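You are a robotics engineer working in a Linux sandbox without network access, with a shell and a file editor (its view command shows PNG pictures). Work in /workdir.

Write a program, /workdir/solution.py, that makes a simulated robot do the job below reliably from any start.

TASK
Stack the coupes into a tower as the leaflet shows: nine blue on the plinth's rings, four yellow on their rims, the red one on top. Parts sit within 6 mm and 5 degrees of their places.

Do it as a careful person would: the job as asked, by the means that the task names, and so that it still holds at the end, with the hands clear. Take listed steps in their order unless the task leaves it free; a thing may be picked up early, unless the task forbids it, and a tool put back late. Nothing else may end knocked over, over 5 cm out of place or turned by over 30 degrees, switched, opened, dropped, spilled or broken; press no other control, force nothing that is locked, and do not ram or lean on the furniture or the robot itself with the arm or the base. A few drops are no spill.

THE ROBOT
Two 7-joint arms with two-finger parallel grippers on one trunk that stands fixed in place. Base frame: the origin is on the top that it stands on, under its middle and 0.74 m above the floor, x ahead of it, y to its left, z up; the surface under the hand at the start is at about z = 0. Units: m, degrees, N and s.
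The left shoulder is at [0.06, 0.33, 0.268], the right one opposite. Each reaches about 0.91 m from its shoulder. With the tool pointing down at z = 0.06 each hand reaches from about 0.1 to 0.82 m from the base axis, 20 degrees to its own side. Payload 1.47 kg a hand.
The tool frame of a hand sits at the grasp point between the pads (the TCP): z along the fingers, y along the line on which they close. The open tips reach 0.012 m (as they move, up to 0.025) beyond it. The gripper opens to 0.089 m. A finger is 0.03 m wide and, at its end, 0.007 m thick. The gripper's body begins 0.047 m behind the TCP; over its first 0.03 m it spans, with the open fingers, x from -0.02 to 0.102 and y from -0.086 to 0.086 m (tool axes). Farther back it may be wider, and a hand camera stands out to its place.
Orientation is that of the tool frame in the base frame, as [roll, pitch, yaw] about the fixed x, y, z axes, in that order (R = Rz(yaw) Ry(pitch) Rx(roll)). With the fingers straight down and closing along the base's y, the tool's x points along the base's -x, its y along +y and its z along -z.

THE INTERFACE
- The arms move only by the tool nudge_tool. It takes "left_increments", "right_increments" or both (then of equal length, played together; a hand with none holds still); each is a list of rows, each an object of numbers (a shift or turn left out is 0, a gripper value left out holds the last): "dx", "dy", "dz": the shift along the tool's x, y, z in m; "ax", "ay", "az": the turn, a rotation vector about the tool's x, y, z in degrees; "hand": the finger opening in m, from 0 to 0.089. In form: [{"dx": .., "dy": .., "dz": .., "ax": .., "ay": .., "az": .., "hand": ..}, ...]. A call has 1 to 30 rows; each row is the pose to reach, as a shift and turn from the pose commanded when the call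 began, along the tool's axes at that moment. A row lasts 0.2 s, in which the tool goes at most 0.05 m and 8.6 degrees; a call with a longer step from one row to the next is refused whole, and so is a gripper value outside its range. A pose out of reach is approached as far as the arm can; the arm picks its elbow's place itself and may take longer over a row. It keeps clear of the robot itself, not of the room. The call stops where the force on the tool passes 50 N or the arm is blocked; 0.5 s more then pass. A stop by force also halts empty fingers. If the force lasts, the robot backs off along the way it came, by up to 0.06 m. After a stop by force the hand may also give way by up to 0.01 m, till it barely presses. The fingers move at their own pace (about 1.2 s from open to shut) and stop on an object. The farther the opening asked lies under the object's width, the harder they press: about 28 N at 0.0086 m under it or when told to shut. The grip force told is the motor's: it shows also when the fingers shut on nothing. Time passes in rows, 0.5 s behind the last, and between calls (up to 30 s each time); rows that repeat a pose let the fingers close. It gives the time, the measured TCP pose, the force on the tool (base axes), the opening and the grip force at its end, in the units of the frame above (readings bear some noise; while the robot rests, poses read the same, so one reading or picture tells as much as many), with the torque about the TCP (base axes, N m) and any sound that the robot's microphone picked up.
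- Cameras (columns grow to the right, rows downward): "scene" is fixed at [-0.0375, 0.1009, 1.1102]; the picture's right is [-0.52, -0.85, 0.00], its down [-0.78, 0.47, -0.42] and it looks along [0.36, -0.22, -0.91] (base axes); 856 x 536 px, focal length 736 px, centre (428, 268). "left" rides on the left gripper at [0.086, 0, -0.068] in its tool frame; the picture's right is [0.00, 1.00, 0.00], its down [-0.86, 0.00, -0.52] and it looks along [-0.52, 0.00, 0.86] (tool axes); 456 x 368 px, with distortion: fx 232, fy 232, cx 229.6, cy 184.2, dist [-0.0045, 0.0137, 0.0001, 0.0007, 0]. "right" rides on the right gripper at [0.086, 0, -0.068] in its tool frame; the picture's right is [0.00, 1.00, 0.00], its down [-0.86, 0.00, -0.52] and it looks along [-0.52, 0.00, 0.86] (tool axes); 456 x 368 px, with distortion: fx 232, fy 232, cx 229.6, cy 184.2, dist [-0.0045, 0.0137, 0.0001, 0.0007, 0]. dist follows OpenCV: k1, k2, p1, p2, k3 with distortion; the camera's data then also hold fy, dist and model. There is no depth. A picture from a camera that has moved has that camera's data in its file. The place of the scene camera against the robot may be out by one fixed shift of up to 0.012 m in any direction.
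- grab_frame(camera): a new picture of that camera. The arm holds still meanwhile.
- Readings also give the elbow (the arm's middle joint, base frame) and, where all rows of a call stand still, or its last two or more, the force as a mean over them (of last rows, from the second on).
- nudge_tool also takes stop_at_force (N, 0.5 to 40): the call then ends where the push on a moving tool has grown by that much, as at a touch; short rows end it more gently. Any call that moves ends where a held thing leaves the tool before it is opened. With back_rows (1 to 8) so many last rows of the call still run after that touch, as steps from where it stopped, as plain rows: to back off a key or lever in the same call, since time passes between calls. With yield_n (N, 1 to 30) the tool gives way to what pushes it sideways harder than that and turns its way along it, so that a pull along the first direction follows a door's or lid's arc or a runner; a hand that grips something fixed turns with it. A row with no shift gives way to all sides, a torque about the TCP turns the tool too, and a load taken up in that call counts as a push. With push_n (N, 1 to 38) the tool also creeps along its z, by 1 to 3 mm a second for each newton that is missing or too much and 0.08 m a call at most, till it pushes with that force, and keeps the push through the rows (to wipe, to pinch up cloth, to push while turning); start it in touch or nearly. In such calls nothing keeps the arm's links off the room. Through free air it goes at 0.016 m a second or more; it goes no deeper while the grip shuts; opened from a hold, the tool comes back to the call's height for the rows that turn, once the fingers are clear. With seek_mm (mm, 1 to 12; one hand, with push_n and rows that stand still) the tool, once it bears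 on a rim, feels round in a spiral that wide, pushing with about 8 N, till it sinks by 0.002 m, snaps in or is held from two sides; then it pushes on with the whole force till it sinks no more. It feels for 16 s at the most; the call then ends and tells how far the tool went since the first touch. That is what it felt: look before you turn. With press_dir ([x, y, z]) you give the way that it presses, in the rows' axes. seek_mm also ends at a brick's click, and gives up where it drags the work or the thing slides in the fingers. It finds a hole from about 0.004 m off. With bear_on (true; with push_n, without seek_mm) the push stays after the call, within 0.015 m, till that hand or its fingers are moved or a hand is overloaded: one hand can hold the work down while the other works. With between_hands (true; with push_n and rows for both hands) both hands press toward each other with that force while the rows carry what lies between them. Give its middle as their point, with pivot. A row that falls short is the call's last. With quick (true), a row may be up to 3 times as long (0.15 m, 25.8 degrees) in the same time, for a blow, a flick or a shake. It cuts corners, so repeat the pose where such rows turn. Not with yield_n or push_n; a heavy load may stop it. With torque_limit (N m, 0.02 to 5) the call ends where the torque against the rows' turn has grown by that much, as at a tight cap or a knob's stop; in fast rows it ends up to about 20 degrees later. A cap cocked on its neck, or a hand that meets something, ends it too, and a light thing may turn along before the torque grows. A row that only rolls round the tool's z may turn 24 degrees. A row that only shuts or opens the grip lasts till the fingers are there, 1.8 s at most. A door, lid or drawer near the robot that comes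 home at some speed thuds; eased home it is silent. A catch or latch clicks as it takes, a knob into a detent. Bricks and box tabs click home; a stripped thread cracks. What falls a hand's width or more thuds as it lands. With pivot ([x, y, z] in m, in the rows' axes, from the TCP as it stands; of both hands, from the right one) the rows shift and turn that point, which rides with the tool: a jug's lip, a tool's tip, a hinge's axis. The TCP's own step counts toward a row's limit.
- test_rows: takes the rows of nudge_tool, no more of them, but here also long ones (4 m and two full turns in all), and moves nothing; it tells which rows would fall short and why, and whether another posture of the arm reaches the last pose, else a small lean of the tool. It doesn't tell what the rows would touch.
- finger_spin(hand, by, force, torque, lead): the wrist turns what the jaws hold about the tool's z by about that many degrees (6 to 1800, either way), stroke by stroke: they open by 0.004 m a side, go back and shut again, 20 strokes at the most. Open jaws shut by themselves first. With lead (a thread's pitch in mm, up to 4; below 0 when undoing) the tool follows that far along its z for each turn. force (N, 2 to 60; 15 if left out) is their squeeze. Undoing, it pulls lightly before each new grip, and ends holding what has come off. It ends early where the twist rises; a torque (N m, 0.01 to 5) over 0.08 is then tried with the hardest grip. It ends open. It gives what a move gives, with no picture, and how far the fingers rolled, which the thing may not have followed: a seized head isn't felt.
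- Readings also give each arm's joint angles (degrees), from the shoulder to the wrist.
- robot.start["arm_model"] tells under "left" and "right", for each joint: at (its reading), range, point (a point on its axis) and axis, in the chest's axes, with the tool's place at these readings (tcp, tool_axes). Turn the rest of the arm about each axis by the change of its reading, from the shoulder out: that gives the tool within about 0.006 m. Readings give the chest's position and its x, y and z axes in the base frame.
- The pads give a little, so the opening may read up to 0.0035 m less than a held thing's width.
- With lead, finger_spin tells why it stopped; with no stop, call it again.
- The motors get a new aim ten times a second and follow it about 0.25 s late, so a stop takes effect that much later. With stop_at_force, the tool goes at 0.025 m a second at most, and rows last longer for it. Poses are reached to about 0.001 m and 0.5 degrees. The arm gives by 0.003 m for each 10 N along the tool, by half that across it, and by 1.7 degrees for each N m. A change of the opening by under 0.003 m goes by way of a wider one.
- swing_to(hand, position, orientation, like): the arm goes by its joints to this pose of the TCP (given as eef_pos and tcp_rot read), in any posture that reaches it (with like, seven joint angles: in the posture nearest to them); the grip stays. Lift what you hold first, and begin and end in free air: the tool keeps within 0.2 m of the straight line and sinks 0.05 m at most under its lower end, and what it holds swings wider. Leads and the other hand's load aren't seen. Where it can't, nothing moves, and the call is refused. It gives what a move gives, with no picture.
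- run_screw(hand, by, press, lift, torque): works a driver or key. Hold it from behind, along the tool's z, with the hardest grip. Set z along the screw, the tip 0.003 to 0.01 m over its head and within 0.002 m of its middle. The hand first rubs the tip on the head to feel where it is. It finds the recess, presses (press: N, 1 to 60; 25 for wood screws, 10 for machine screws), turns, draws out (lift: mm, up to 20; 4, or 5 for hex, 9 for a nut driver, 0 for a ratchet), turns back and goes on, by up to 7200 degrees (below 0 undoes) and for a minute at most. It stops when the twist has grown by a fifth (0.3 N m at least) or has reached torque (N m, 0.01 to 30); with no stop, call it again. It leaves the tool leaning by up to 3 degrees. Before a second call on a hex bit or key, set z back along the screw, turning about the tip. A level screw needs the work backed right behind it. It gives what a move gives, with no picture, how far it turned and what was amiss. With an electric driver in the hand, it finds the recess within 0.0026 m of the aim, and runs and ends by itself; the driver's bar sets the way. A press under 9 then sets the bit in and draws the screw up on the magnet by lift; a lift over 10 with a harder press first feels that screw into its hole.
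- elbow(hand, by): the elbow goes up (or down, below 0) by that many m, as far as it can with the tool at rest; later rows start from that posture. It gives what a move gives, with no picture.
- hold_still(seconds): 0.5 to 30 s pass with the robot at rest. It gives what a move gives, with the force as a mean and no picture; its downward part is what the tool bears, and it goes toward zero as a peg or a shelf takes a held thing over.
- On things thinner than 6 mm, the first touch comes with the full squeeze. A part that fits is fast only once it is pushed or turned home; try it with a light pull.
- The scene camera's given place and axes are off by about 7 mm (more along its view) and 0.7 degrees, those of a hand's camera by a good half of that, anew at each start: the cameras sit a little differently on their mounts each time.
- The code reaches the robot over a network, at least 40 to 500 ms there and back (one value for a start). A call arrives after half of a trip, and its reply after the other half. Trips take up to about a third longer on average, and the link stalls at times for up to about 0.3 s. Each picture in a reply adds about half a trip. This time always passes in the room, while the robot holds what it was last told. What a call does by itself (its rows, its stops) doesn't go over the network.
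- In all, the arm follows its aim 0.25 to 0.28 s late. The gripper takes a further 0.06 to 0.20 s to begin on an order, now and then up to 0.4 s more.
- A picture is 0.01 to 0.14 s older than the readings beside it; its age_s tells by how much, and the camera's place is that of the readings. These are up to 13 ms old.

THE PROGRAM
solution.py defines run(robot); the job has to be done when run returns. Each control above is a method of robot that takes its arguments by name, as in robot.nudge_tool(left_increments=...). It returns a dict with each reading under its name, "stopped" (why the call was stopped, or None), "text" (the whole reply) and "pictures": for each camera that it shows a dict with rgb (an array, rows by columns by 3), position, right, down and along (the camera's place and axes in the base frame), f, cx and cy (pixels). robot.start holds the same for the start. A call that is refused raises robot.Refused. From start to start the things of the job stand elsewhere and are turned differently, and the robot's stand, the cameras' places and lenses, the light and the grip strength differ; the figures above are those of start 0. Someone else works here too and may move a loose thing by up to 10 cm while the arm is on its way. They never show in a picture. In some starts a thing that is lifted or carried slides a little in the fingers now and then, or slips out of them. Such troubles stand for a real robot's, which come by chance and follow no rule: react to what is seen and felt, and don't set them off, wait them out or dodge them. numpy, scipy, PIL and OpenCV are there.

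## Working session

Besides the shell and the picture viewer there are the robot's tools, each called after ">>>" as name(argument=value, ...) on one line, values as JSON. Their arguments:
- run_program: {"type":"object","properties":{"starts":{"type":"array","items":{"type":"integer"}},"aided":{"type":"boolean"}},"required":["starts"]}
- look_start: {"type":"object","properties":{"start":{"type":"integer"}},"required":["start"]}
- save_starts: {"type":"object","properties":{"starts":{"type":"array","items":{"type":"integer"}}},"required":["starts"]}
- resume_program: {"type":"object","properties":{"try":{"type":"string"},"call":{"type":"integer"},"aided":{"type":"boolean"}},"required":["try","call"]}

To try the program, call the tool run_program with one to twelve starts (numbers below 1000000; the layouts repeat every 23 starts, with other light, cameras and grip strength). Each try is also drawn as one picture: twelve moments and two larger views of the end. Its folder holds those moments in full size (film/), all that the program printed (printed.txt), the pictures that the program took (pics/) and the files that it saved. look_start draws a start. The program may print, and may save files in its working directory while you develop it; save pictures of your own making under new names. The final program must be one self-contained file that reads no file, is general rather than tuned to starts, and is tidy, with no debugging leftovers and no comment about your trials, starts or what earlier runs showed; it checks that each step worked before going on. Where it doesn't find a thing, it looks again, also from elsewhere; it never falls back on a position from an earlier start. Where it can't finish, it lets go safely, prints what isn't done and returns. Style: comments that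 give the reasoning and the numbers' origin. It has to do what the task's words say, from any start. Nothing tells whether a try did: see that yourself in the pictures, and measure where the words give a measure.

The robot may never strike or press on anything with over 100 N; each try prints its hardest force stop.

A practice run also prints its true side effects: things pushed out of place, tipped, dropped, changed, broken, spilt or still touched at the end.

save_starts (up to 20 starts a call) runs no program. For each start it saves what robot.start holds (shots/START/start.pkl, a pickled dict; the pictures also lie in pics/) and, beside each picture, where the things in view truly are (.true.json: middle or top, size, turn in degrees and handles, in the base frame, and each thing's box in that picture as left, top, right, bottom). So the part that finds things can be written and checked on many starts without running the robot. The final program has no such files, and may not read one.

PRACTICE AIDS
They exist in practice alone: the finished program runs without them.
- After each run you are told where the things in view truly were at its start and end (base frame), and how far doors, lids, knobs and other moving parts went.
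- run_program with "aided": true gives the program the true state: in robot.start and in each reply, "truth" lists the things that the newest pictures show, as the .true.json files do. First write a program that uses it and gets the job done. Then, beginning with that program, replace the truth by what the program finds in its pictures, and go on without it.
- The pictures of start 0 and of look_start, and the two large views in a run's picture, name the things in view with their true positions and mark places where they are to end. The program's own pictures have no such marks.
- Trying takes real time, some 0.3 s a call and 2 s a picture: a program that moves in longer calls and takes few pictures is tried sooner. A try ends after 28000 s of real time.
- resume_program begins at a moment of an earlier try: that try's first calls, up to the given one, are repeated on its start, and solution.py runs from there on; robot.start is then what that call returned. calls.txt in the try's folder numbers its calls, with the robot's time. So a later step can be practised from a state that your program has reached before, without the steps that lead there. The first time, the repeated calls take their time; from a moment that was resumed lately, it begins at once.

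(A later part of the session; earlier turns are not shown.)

```bash
cd /workdir/dev; sed -n 200,570p p1_vision.py
```

```text
    """The plinth that best fits nine bright rings on dark ground in one view."""
    cell = 0.002
    grid = table_grid(cell)
    grey = view.sample(view.grey, view.project(at_height(grid, PLINTH_TOP)))
    ground = cv2.morphologyEx(grey, cv2.MORPH_OPEN, np.ones((7, 7), np.uint8))
    lines = np.minimum((grey - ground) / (ground + 0.1), 0.5) * (ground < 0.6)
    y, x = np.mgrid[-16:17, -16:17] * cell
    ring = np.exp(-0.5 * ((np.hypot(x, y) - RING_RADIUS) / cell) ** 2)
    inside = np.hypot(x, y) < RING_RADIUS - 0.008
    response = cv2.filter2D(lines, -1, (ring / ring.sum() - inside / inside.sum()).astype(np.float32))
    fits = []
    for angle in range(-45, 45, 2):
        rings = [np.roll(response, -shift, (0, 1))
                 for shift in np.round(turned(RINGS * PITCH, angle) / cell).astype(int)]
        # The weakest ring counts too: six rings alone would also fit one pitch aside.
        score = np.mean(rings, 0) + np.min(rings, 0)
        fits.append((score.max(), *grid.reshape(-1, 2)[score.argmax()], angle, PLINTH_TOP))
    return np.array(max(fits)[1:])


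def ring_pixels(view, plinth, reach):
    """Pixels on the rings' middle lines within reach of where they should be, and their ring."""
    steps = np.linspace(-reach, reach, 41)
    spokes = unit(np.arange(0, 360, 15))[:, None] * (RING_RADIUS + steps)[:, None]
    pixels = view.project(at_height(on_plinth(plinth, RINGS)[:, None, None] + spokes, plinth[3]))
    grey = view.sample(view.grey, pixels)
    ground, peak = np.percentile(grey, 30, -1), grey.max(-1)
    weight = np.maximum(grey - (ground + peak)[..., None] / 2, 0) + 1e-9
    weight /= weight.sum(-1, keepdims=True)
    middle = weight @ steps
    spread = np.sqrt((weight * (steps - middle[..., None]) ** 2).sum(-1))
    # A ring is one thin line with slate on both sides and no coupe in front.
    good = ((peak > 1.4 * ground + 0.05) & (spread < 0.0011) & (np.abs(middle) < reach - 0.0015)
            & (view.sample(view.clear, pixels).min(-1) > 0.99)
            & (view.sample(np.maximum.reduce(list(view.tint.values())), pixels)[..., [0, -1]].max(-1) < 0.5))
    return (weight[..., None] * pixels).sum(2)[good], np.nonzero(good)[0]


def ring_errors(view, plinth, pixels, rings):
    """How far these pixels lie from their rings, in mm."""
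    spokes = view.on_plane(pixels, plinth[3]) - on_plinth(plinth, RINGS)[rings]
    return (np.linalg.norm(spokes, axis=1) - RING_RADIUS) * 1000


def follow_plinth(view, plinth):
    """Refine the plinth in one view: (plinth, how many of the rings' 216 points agree).

    Its height is left free, for a camera's own may be out by 0.01 or more.
    """
    agreeing = 0
    for reach in (0.007, 0.005, 0.004, 0.004):
        found = ring_pixels(view, plinth, reach)
        if len(found[1]) < 20:
            return plinth, 0
        fit = least_squares(lambda p: np.append(ring_errors(view, p, *found), (p[3] - PLINTH_TOP) / 0.01), plinth,
                            x_scale=(1e-3, 1e-3, 1.0, 1e-3), loss="soft_l1", f_scale=0.4)
        plinth, agreeing = fit.x, int((np.abs(fit.fun[:-1]) < 1.0).sum())
    return plinth, agreeing


def plinth_in(view):
    """The plinth as this view shows it, or None. Six rings, or 144 points, would also fit one pitch aside."""
    plinth, agreeing = follow_plinth(view, search_plinth(view))
    dbg("cal", view.camera, agreeing, plinth.round(4))  #D
    return plinth if agreeing > 150 else None


def calibrate(sightings):
    """Fit the cameras' mounts and the plinth to (view, the plinth in that view) pairs.

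    Turning the wrist between views shows a mount's shift; moving sideways shows its turn.
    Returns the plinth, the mounts by camera and the rings' typical error in mm.
    """
    cameras = sorted({view.camera for view, _ in sightings})
    first = sightings[0][1][:3]
    # The plinth looks the same after a quarter turn, but its rings must keep their numbers.
    found = [ring_pixels(view, plinth - (0, 0, 90 * round((plinth[2] - first[2]) / 90), 0), 0.004)
             for view, plinth in sightings]
    # The mounts' stated errors, 4 mm and 0.4 degrees, hold what the views leave open.
    spread = np.tile([0.004] * 3 + [np.radians(0.4)] * 3, len(cameras))

    def errors(values):
        mounts = dict(zip(cameras, values[3:].reshape(-1, 6)))
        parts = [values[3:] / spread]
        for (view, _), points in zip(sightings, found):
            view.remount(mounts[view.camera])
            parts.append(ring_errors(view, np.append(values[:3], PLINTH_TOP), *points))
        return np.concatenate(parts)

    fit = least_squares(errors, np.append(first, np.zeros(len(spread))), loss="soft_l1", f_scale=0.5,
                        x_scale=np.append((1e-3, 1e-3, 0.1), spread / 4))
    typical = np.median(np.abs(errors(fit.x)))
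    return np.append(fit.x[:3], PLINTH_TOP), dict(zip(cameras, fit.x[3:].reshape(-1, 6))), typical


# ---------------------------------------------------------------- table and leaflet
# A leaflet is [x, y, heading] of the middle of its lower edge; it leans along the heading.

def leaflet_points(leaflet, across, up):
    flat = np.stack([up * np.cos(np.radians(LEAFLET_SLOPE)), across], -1)
    height = up * np.sin(np.radians(LEAFLET_SLOPE))
    return np.concatenate([leaflet[:2] + turned(flat, leaflet[2]), height[..., None]], -1)


def leaflet_sheet(leaflet, cell, margin=0.0):
    """Points all over the sheet, about a cell apart."""
    half, length = len(LEAFLET[0]) * LEAFLET_CELL / 2 + margin, len(LEAFLET) * LEAFLET_CELL + margin
    across, up = np.meshgrid(np.linspace(-half, half, int(2 * half / cell) + 2),
                             np.linspace(0, length, int(length / cell) + 2))
    return leaflet_points(leaflet, across.ravel(), up.ravel())


def search_leaflet(views):
    """The leaflet whose print correlates best with the views: (correlation, leaflet)."""
    shades = np.array([["#+.".index(mark) for mark in row] for row in LEAFLET], float).ravel()
    row, column = np.indices((len(LEAFLET), len(LEAFLET[0]))).reshape(2, -1)
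    across = ((len(LEAFLET[0]) - 1) / 2 - column) * LEAFLET_CELL
    up = (len(LEAFLET) - row) * LEAFLET_CELL
    blurred = [cv2.GaussianBlur(view.grey, (0, 0), view.focal[0] / 100) for view in views]

    def scores(places, angle):
        points = leaflet_points(np.array([0, 0, angle]), across, up) + at_height(places, 0)[:, None]
        total, count = 0.0, 0.0
        for view, grey in zip(views, blurred):
            pixels = view.project(points)
            weight = view.sample(view.clear, pixels)
            seen = weight.sum(1, keepdims=True) + 1e-6
            a, b = (values - (weight * values).sum(1, keepdims=True) / seen
                    for values in (view.sample(grey, pixels), shades))
            sums = [(weight * product).sum(1) for product in (a * b, a * a, b * b)]
            total = total + seen[:, 0] * sums[0] / np.sqrt(sums[1] * sums[2] + 1e-6)
            count = count + seen[:, 0]
        # A glimpse of a few cells can match anything, so it needs more to score.
        return total / (count + len(shades) / 2)

    best = (0.0, np.array([0.55, 0.0, 0.0]))
    for span, step, angles in (((0.2, 0.5), 0.02, (0,)), ((0.04, 0.04), 0.008, range(-15, 16, 3))):
        offsets = np.meshgrid(*(np.arange(-reach, reach + step / 2, step) for reach in span))
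        places = best[1][:2] + np.stack(offsets, -1).reshape(-1, 2)
        for angle in angles:
            score = scores(places, angle)
            if score.max() > best[0]:
                best = (score.max(), np.append(places[score.argmax()], angle))
    return best


def search_table(views, near):
    """The y of the table's middle, by the darker ground beyond both edges: (score, y)."""
    middles = near + np.arange(-0.072, 0.074, 0.004)
    steps, count = 0.0, 0
    for view, side in product(views, (1, -1)):
        strips = [at_height(np.stack(np.meshgrid(np.arange(-0.08, 0.68, 0.008), middles + side * (TABLE_HALF + out)), -1), 0)
                  for out in (-0.012, 0.012)]
        inner, outer = (np.log(view.sample(view.grey, view.project(strip)) + 0.05) for strip in strips)
        shown = view.shows(strips[0]) & view.shows(strips[1])
        steps, count = steps + (np.clip((inner - outer) / 0.15, 0, 1) * shown).sum(1), count + shown.sum(1)
    score = ndimage.uniform_filter1d(steps / (count + 20), 3)
    return score.max(), middles[score.argmax()]


# ---------------------------------------------------------------- coupes

SHELL = np.concatenate([
    circles([(BOWL_RADIUS, HEIGHT), (BOWL_RADIUS, 0.071), (BOWL_RADIUS, 0.064), (0.026, 0.056), (0.022, 0.049),
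             (0.012, 0.041), (FOOT_RADIUS, 0.002)], 36),
    circles([(0.004, z) for z in np.arange(0.006, 0.04, 0.008)], 3)])


class Coupe:
    """A coupe's colour and pose: the middle of its sole, and axes with z toward its rim."""

    def __init__(self, colour, sole, axes=Rotation.identity()):
        self.colour, self.sole, self.axes = colour, np.array(sole, float), axes

    @property
    def axis(self):
        return self.axes.apply([0, 0, 1.0])

    @property
    def tilt(self):
        return np.degrees(np.arccos(np.clip(self.axis[2], -1, 1)))

    @property
    def fallen(self):
        return self.tilt > 8

    @property
    def lying(self):
        """Neither on its foot nor on its rim."""
        return 8 < self.tilt < 172

    def along(self, height):
        return self.sole + height * self.axis

    def place(self, points):
        return self.sole + self.axes.apply(points)

    def parts(self, count=24, margin=0.0):
        """Bowl, foot and stem, each as the corners of a convex body."""
        return [self.place(circles(np.add(profile, (margin, 0)), count)) for profile in (BOWL, FOOT, STEM)]

    def shell(self):
        """Points all over it, no more than 8 mm apart."""
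        return self.place(SHELL)

    def clearance(self, points):
        """The least distance between these points and the cylinder that holds it."""
        local = self.axes.apply(points - self.sole, inverse=True)
        return np.hypot(np.maximum(np.hypot(local[:, 0], local[:, 1]) - BOWL_RADIUS, 0),
                        np.maximum(np.abs(local[:, 2] - HEIGHT / 2) - HEIGHT / 2 + 0.004, 0)).min()

    def moved(self, change):
        """Shifted by change[:3], and tipped about its own x and y through its bowl's middle."""
        axes = self.axes * Rotation.from_rotvec([change[3], change[4], 0], degrees=True)
        pivot = HEIGHT - 0.01
        return Coupe(self.colour, self.along(pivot) + change[:3] - axes.apply([0, 0, pivot]), axes)


def bodies(coupes, margin=0.0):
    """The convex parts of all these coupes."""
    return [part for coupe in coupes for part in coupe.parts(margin=margin)]


OUTWARD = unit(np.arange(0, 360, 7.5))


def outline_edges(view, coupe, reach):
    """Match the model's outline to colour edges up to reach (m) away.

    Returns model points, outward picture normals, the edges' places along the normals and
    their weights, and the number of outline points that are in plain view.
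    """
    bowl, foot = circles(BOWL, 96), circles(FOOT, 96)
    pixels = [view.project(coupe.place(part)) for part in (bowl, foot)]
    extents = [part @ OUTWARD.T for part in pixels]
    picks = [extent.argmax(0) for extent in extents]
    points = np.concatenate([bowl[picks[0]], foot[picks[1]]])
    starts = np.concatenate([pixels[0][picks[0]], pixels[1][picks[1]]])
    normals = np.concatenate([OUTWARD, OUTWARD])
    # Where bowl and foot overlap, neither is outline.
    shown = np.concatenate([(extents[i][picks[i]] - extents[1 - i].max(0)).max(1) > 2 for i in (0, 1)])
    shown &= view.sample(view.clear, starts) > 0.99

    span = int(max(2 * reach * view.focal[0] / np.linalg.norm(coupe.along(0.05) - view.position), 4))
    steps = np.arange(-span - 8, span + 9) / 2
    rays = starts[:, None] + steps[:, None] * normals[:, None]
    tint = view.sample(view.tint[coupe.colour], rays)
    fall = -ndimage.gaussian_filter1d(view.sample(view.chroma[coupe.colour], rays), 1.5, order=1)
    inside = ndimage.maximum_filter1d(tint, 5)[:, 3:-13]
    outside = ndimage.uniform_filter1d(tint, 3)[:, 14:-2]
    clear = ndimage.minimum_filter1d(view.sample(view.clear, rays), 13)[:, 8:-8] > 0.99
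    peak = (fall == ndimage.maximum_filter1d(fall, 3))[:, 8:-8]
    edge = fall[:, 8:-8] * (peak & (inside > 0.6) & (outside < 0.4) & clear)
    best = (edge * (1 - 0.5 * np.abs(steps[8:-8]) / steps[-9])).argmax(1)
    index = np.arange(len(best))
    left, top, right = (fall[index, best + 8 + i] for i in (-1, 0, 1))
    good = shown & (edge[index, best] > 0.008)
    fine = (left - right) / np.minimum(2 * (left - 2 * top + right), -1e-9)
    places = (starts * normals).sum(1) + steps[best + 8] + fine / 2
    # Rim and foot have crisp edges; reflections wash the colour out of the bowl's flank.
    weights = np.where((points[:, 2] < 0.01) | (points[:, 2] > HEIGHT - 0.001), 1.0, 0.25)
    return points[good], normals[good], places[good], weights[good], int(shown.sum())


def fit_coupe(views, coupe, freedom, reaches=(0.008, 0.004, 0.002)):
    """Fit a coupe's outline in the views: (coupe, share of its visible outline that agrees).

    freedom holds, row by row, the changes (as Coupe.moved takes them) that are to be expected.
    """
    freedom = np.asarray(freedom, float)
    amounts, share = np.zeros(len(freedom)), 0.0
    for reach in reaches:
        edges = [outline_edges(view, coupe.moved(amounts @ freedom), reach) for view in views]
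        weights = np.concatenate([edge[3] for edge in edges])
        if len(weights) < 10:
            return coupe, 0.0

        def errors(values):
            trial = coupe.moved(values @ freedom)
            gaps = [(view.project(trial.place(points)) * normals).sum(1) - places
                    for view, (points, normals, places, _, _) in zip(views, edges) if len(points)]
            return np.append(np.concatenate(gaps) * weights, 0.5 * values)

        fit = least_squares(errors, amounts, loss="soft_l1", f_scale=0.3, xtol=1e-3, ftol=1e-3)
        amounts = fit.x
        share = (np.abs(fit.fun[:len(weights)]) < 0.8).sum() / max(sum(edge[4] for edge in edges), 30)
    return coupe.moved(amounts @ freedom), share


STANDING = ((0.02, 0, 0, 0, 0), (0, 0.02, 0, 0, 0))
ANYHOW = np.diag((0.02, 0.02, 0.02, 20, 20))


def coverage(view, coupe):
    """(share of the coupe's visible silhouette that has its colour, share that is visible)."""
    points = coupe.place(circles(((0.02, 0.072), (0.011, 0.06), (0.017, 0.002)), 16))
    shown = view.shows(points)
    return view.sample(view.tint[coupe.colour], view.project(points[shown])).sum() / max(shown.sum(), 1), shown.mean()


def standing_coupes(view, z=0.0):
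    """All coupes in a view that stand at height z, each with its share of agreeing outline.

    Seen from anywhere, such a coupe's colour covers a disc at the rim's height and one at
    the foot's, one right over the other.
    """
    cell = 0.004
    grid = table_grid(cell)
    levels = [(view.project(at_height(grid, z + height)), disc_kernel(radius, cell))
              for radius, height in ((0.026, 0.074), (0.022, 0.002))]
    found = []
    for colour, tint in view.tint.items():
        score = np.minimum(*(cv2.filter2D(view.sample(tint * view.clear, pixels), -1, kernel)
                             for pixels, kernel in levels))
        for _ in range(30):
            index = np.unravel_index(score.argmax(), score.shape)
            if score[index] < 0.6:
                break
            coupe, share = fit_coupe([view], Coupe(colour, at_height(grid[index], z)), STANDING)
            score[np.linalg.norm(grid - grid[index], axis=-1) < 0.03] = 0
            found.append((coupe, share))
    return found


def bowl_places(views, colour):
    """Places, the likeliest first, where rays through thick patches of a colour cross."""
    grid = table_grid(0.006).reshape(-1, 2)
    points = np.concatenate([at_height(grid, z) for z in np.arange(0.016, 0.24, 0.008)])
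    score, backers = np.zeros(len(points)), np.zeros(len(points))
    for view in views:
        # What is masked may hide more of a bowl, so it doesn't make a patch thinner.
        patches = cv2.medianBlur(np.uint8((view.tint[colour] > 0.5) | (view.clear < 0.5)), 3)
        pixels = view.project(points)
        seen = view.sample(view.clear, pixels) > 0.5
        thickness = (view.sample(cv2.distanceTransform(patches, cv2.DIST_L2, 3), pixels)
                     * ((points - view.position) @ view.axes[2]) / view.focal[0])
        score += seen * (np.minimum(thickness, BOWL_RADIUS) - 0.006)
        backers += seen & (thickness > 0.010)
    score[backers < 2] = 0
    while score.max() > 0.012:
        place = points[score.argmax()]
        score[np.linalg.norm(points - place, axis=1) < 0.03] = 0
        yield place


def explained(views, coupe):
    """The coloured less the uncoloured area under a coupe's silhouettes, in bowls."""
    total = 0.0
    for view in views:
        under = view.silhouette(coupe.parts(12))
        scale = (np.linalg.norm(coupe.along(0.05) - view.position) / view.focal[0] / BOWL_RADIUS) ** 2 / np.pi
        total += scale * ((2 * view.tint[coupe.colour][under] - 1) * view.clear[under]).sum()
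    return total


def stray_coupe(views, colour):
    """The coupe, in any attitude, that best explains the views' patches of a colour, or None."""
    attitudes = [Rotation.from_euler("yz", (tilt, angle), degrees=True) for tilt in (0, 30, 60, 87, 115, 145, 180)
                 for angle in np.linspace(0, 360, int(16 * np.sin(np.radians(tilt))) + 1, endpoint=False)]
    fits = []
    for place in islice(bowl_places(views, colour), 3):
        trials = [Coupe(colour, place - axes.apply([0, 0, 0.06]), axes) for axes in attitudes]
        for trial in sorted(trials, key=lambda trial: -explained(views, trial))[:4]:
            coupe, share = fit_coupe(views, trial, ANYHOW, reaches=(0.014, 0.01, 0.006, 0.004, 0.002))
            if share > 0.5 and coupe.shell()[:, 2].min() > -0.006:
                fits.append((explained(views, coupe) * share, coupe))
    if fits: dbg("  stray fits", [(round(g, 2), c.along(0.06).round(3), round(c.tilt)) for g, c in fits])  #D
    gain, coupe = max(fits, key=lambda fit: fit[0], default=(0.0, None))
    return coupe if gain > 0.6 else None
```

```bash
cd /workdir/dev; ls -la; wc -l p*.py; cat mk.sh; ls /workdir/runs | tail -30
```

```text
total 17376
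drwxr-xr-x 6 agent agent    4096 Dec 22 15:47 .
drwxr-xr-x 7 agent agent    4096 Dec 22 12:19 ..
-rwxr-xr-x 1 agent agent     290 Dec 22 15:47 all.sh
-rw-r--r-- 1 agent agent     833 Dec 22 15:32 bench.py
-rw-r--r-- 1 agent agent    1217 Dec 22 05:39 c.py
-rw-r--r-- 1 agent agent    2758 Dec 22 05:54 cal.py
-rw-r--r-- 1 agent agent    2266 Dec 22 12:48 cmp.py
-rw-r--r-- 1 agent agent    1510 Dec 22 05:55 col.py
-rw-r--r-- 1 agent agent     624 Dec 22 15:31 d1.py
-rw-r--r-- 1 agent agent     958 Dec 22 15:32 d2.py
-rw-r--r-- 1 agent agent     555 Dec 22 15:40 d3.py
-rw-r--r-- 1 agent agent     706 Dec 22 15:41 d4.py
-rw-r--r-- 1 agent agent    1340 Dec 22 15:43 dbg.py
-rw-r--r-- 1 agent agent     215 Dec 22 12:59 ed.py
-rw-r--r-- 1 agent agent    6858 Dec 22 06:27 exp1.py
-rw-r--r-- 1 agent agent    2834 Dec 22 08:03 exp2.py
-rw-r--r-- 1 agent agent    2747 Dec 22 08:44 exp3.py
-rw-r--r-- 1 agent agent    1581 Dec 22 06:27 kin.py
-rw-r--r-- 1 agent agent   18738 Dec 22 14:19 layouts.json
-rw-r--r-- 1 agent agent 1992848 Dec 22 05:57 leaf.npy
-rw-r--r-- 1 agent agent    1192 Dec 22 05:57 leaf.py
-rw-r--r-- 1 agent agent     764 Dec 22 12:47 lg.py
-rw-r--r-- 1 agent agent 3699187 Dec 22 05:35 m0.png
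-rw-r--r-- 1 agent agent 3714267 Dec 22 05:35 m1.png
-rw-r--r-- 1 agent agent 3614258 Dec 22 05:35 m2.png
-rw-r--r-- 1 agent agent 3164667 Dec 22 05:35 m3.png
-rwxr-xr-x 1 agent agent     371 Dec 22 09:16 mk.sh
-rw-r--r-- 1 agent agent     888 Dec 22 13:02 mklay.py
-rw-r--r-- 1 agent agent   19725 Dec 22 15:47 mock.py
-rw-r--r-- 1 agent agent    4483 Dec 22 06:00 o0.txt
-rw-r--r-- 1 agent agent    4377 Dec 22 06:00 o1.txt
-rw-r--r-- 1 agent agent    9044 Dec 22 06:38 old_p2.py
-rw-r--r-- 1 agent agent   20570 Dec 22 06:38 old_p3.py
-rw-r--r-- 1 agent agent   26691 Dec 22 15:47 p1_vision.py
-rw-r--r-- 1 agent agent   16700 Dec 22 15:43 p2_arm.py
-rw-r--r-- 1 agent agent   26833 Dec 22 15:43 p3_scene.py
-rw-r--r-- 1 agent agent   35864 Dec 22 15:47 p4_job.py
-rw-r--r-- 1 agent agent    1210 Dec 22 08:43 pr1.py
-rw-r--r-- 1 agent agent    1260 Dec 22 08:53 pr2.py
-rw-r--r-- 1 agent agent    2541 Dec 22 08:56 pr3.py
-rw-r--r-- 1 agent agent    2379 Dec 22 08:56 pr4.py
-rw-r--r-- 1 agent agent    2583 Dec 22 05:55 prof.py
-rw-r--r-- 1 agent agent     919 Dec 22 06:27 rec.py
-rw-r--r-- 1 agent agent    1480 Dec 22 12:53 state.py
-rwxr-xr-x 1 agent agent     261 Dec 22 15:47 sum.sh
-rw-r--r-- 1 agent agent    1420 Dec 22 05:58 t1.py
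-rw-r--r-- 1 agent agent     969 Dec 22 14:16 t10.py
-rw-r--r-- 1 agent agent     861 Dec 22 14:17 t11.py
-rw-r--r-- 1 agent agent    1638 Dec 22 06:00 t2.py
-rw-r--r-- 1 agent agent     487 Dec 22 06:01 t3.py
-rw-r--r-- 1 agent agent     834 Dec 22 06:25 t4.py
-rw-r--r-- 1 agent agent     767 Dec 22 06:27 t5.py
-rw-r--r-- 1 agent agent    1098 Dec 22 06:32 t6.py
-rw-r--r-- 1 agent agent     825 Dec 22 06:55 t7.py
-rw-r--r-- 1 agent agent    1151 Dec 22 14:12 t8.py
-rw-r--r-- 1 agent agent    1316 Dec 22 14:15 t9.py
drwxr-xr-x 2 agent agent    4096 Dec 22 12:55 v2
drwxr-xr-x 2 agent agent    4096 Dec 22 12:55 v3
drwxr-xr-x 2 agent agent    4096 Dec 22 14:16 v4
drwxr-xr-x 2 agent agent    4096 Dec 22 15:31 v5
-rw-r--r-- 1 agent agent    2019 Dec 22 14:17 views.py
-rw-r--r-- 1 agent agent 1193662 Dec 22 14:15 z.png
   568 p1_vision.py
   349 p2_arm.py
   471 p3_scene.py
   641 p4_job.py
    20 pr1.py
    18 pr2.py
    48 pr3.py
    29 pr4.py
    45 prof.py
  2189 total
#!/bin/bash
# mk.sh dbg.py: debugging build; mk.sh: final build
cd /workdir/dev
if [ -n "$1" ]; then cat p1_vision.py p2_arm.py p3_scene.py p4_job.py "$@" > ../solution.py; else cat p1_vision.py p2_arm.py p3_scene.py p4_job.py | sed '/#D$/d' > ../solution.py; fi
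python3 -c "import sys; sys.path.insert(0,'/workdir'); sys.dont_write_bytecode=True; import solution"; date
017_start148
017_start152
017_start153
017_start154
017_start155
017_start160
018_start141
018_start153
018_start160
018_start161
018_start162
018_start166
018_start167
018_start169
018_start172
018_start173
018_start179
018_start180
019_start173
019_start180
019_start182
019_start183
019_start184
019_start185
019_start186
019_start187
019_start188
019_start189
019_start190
019_start191
```

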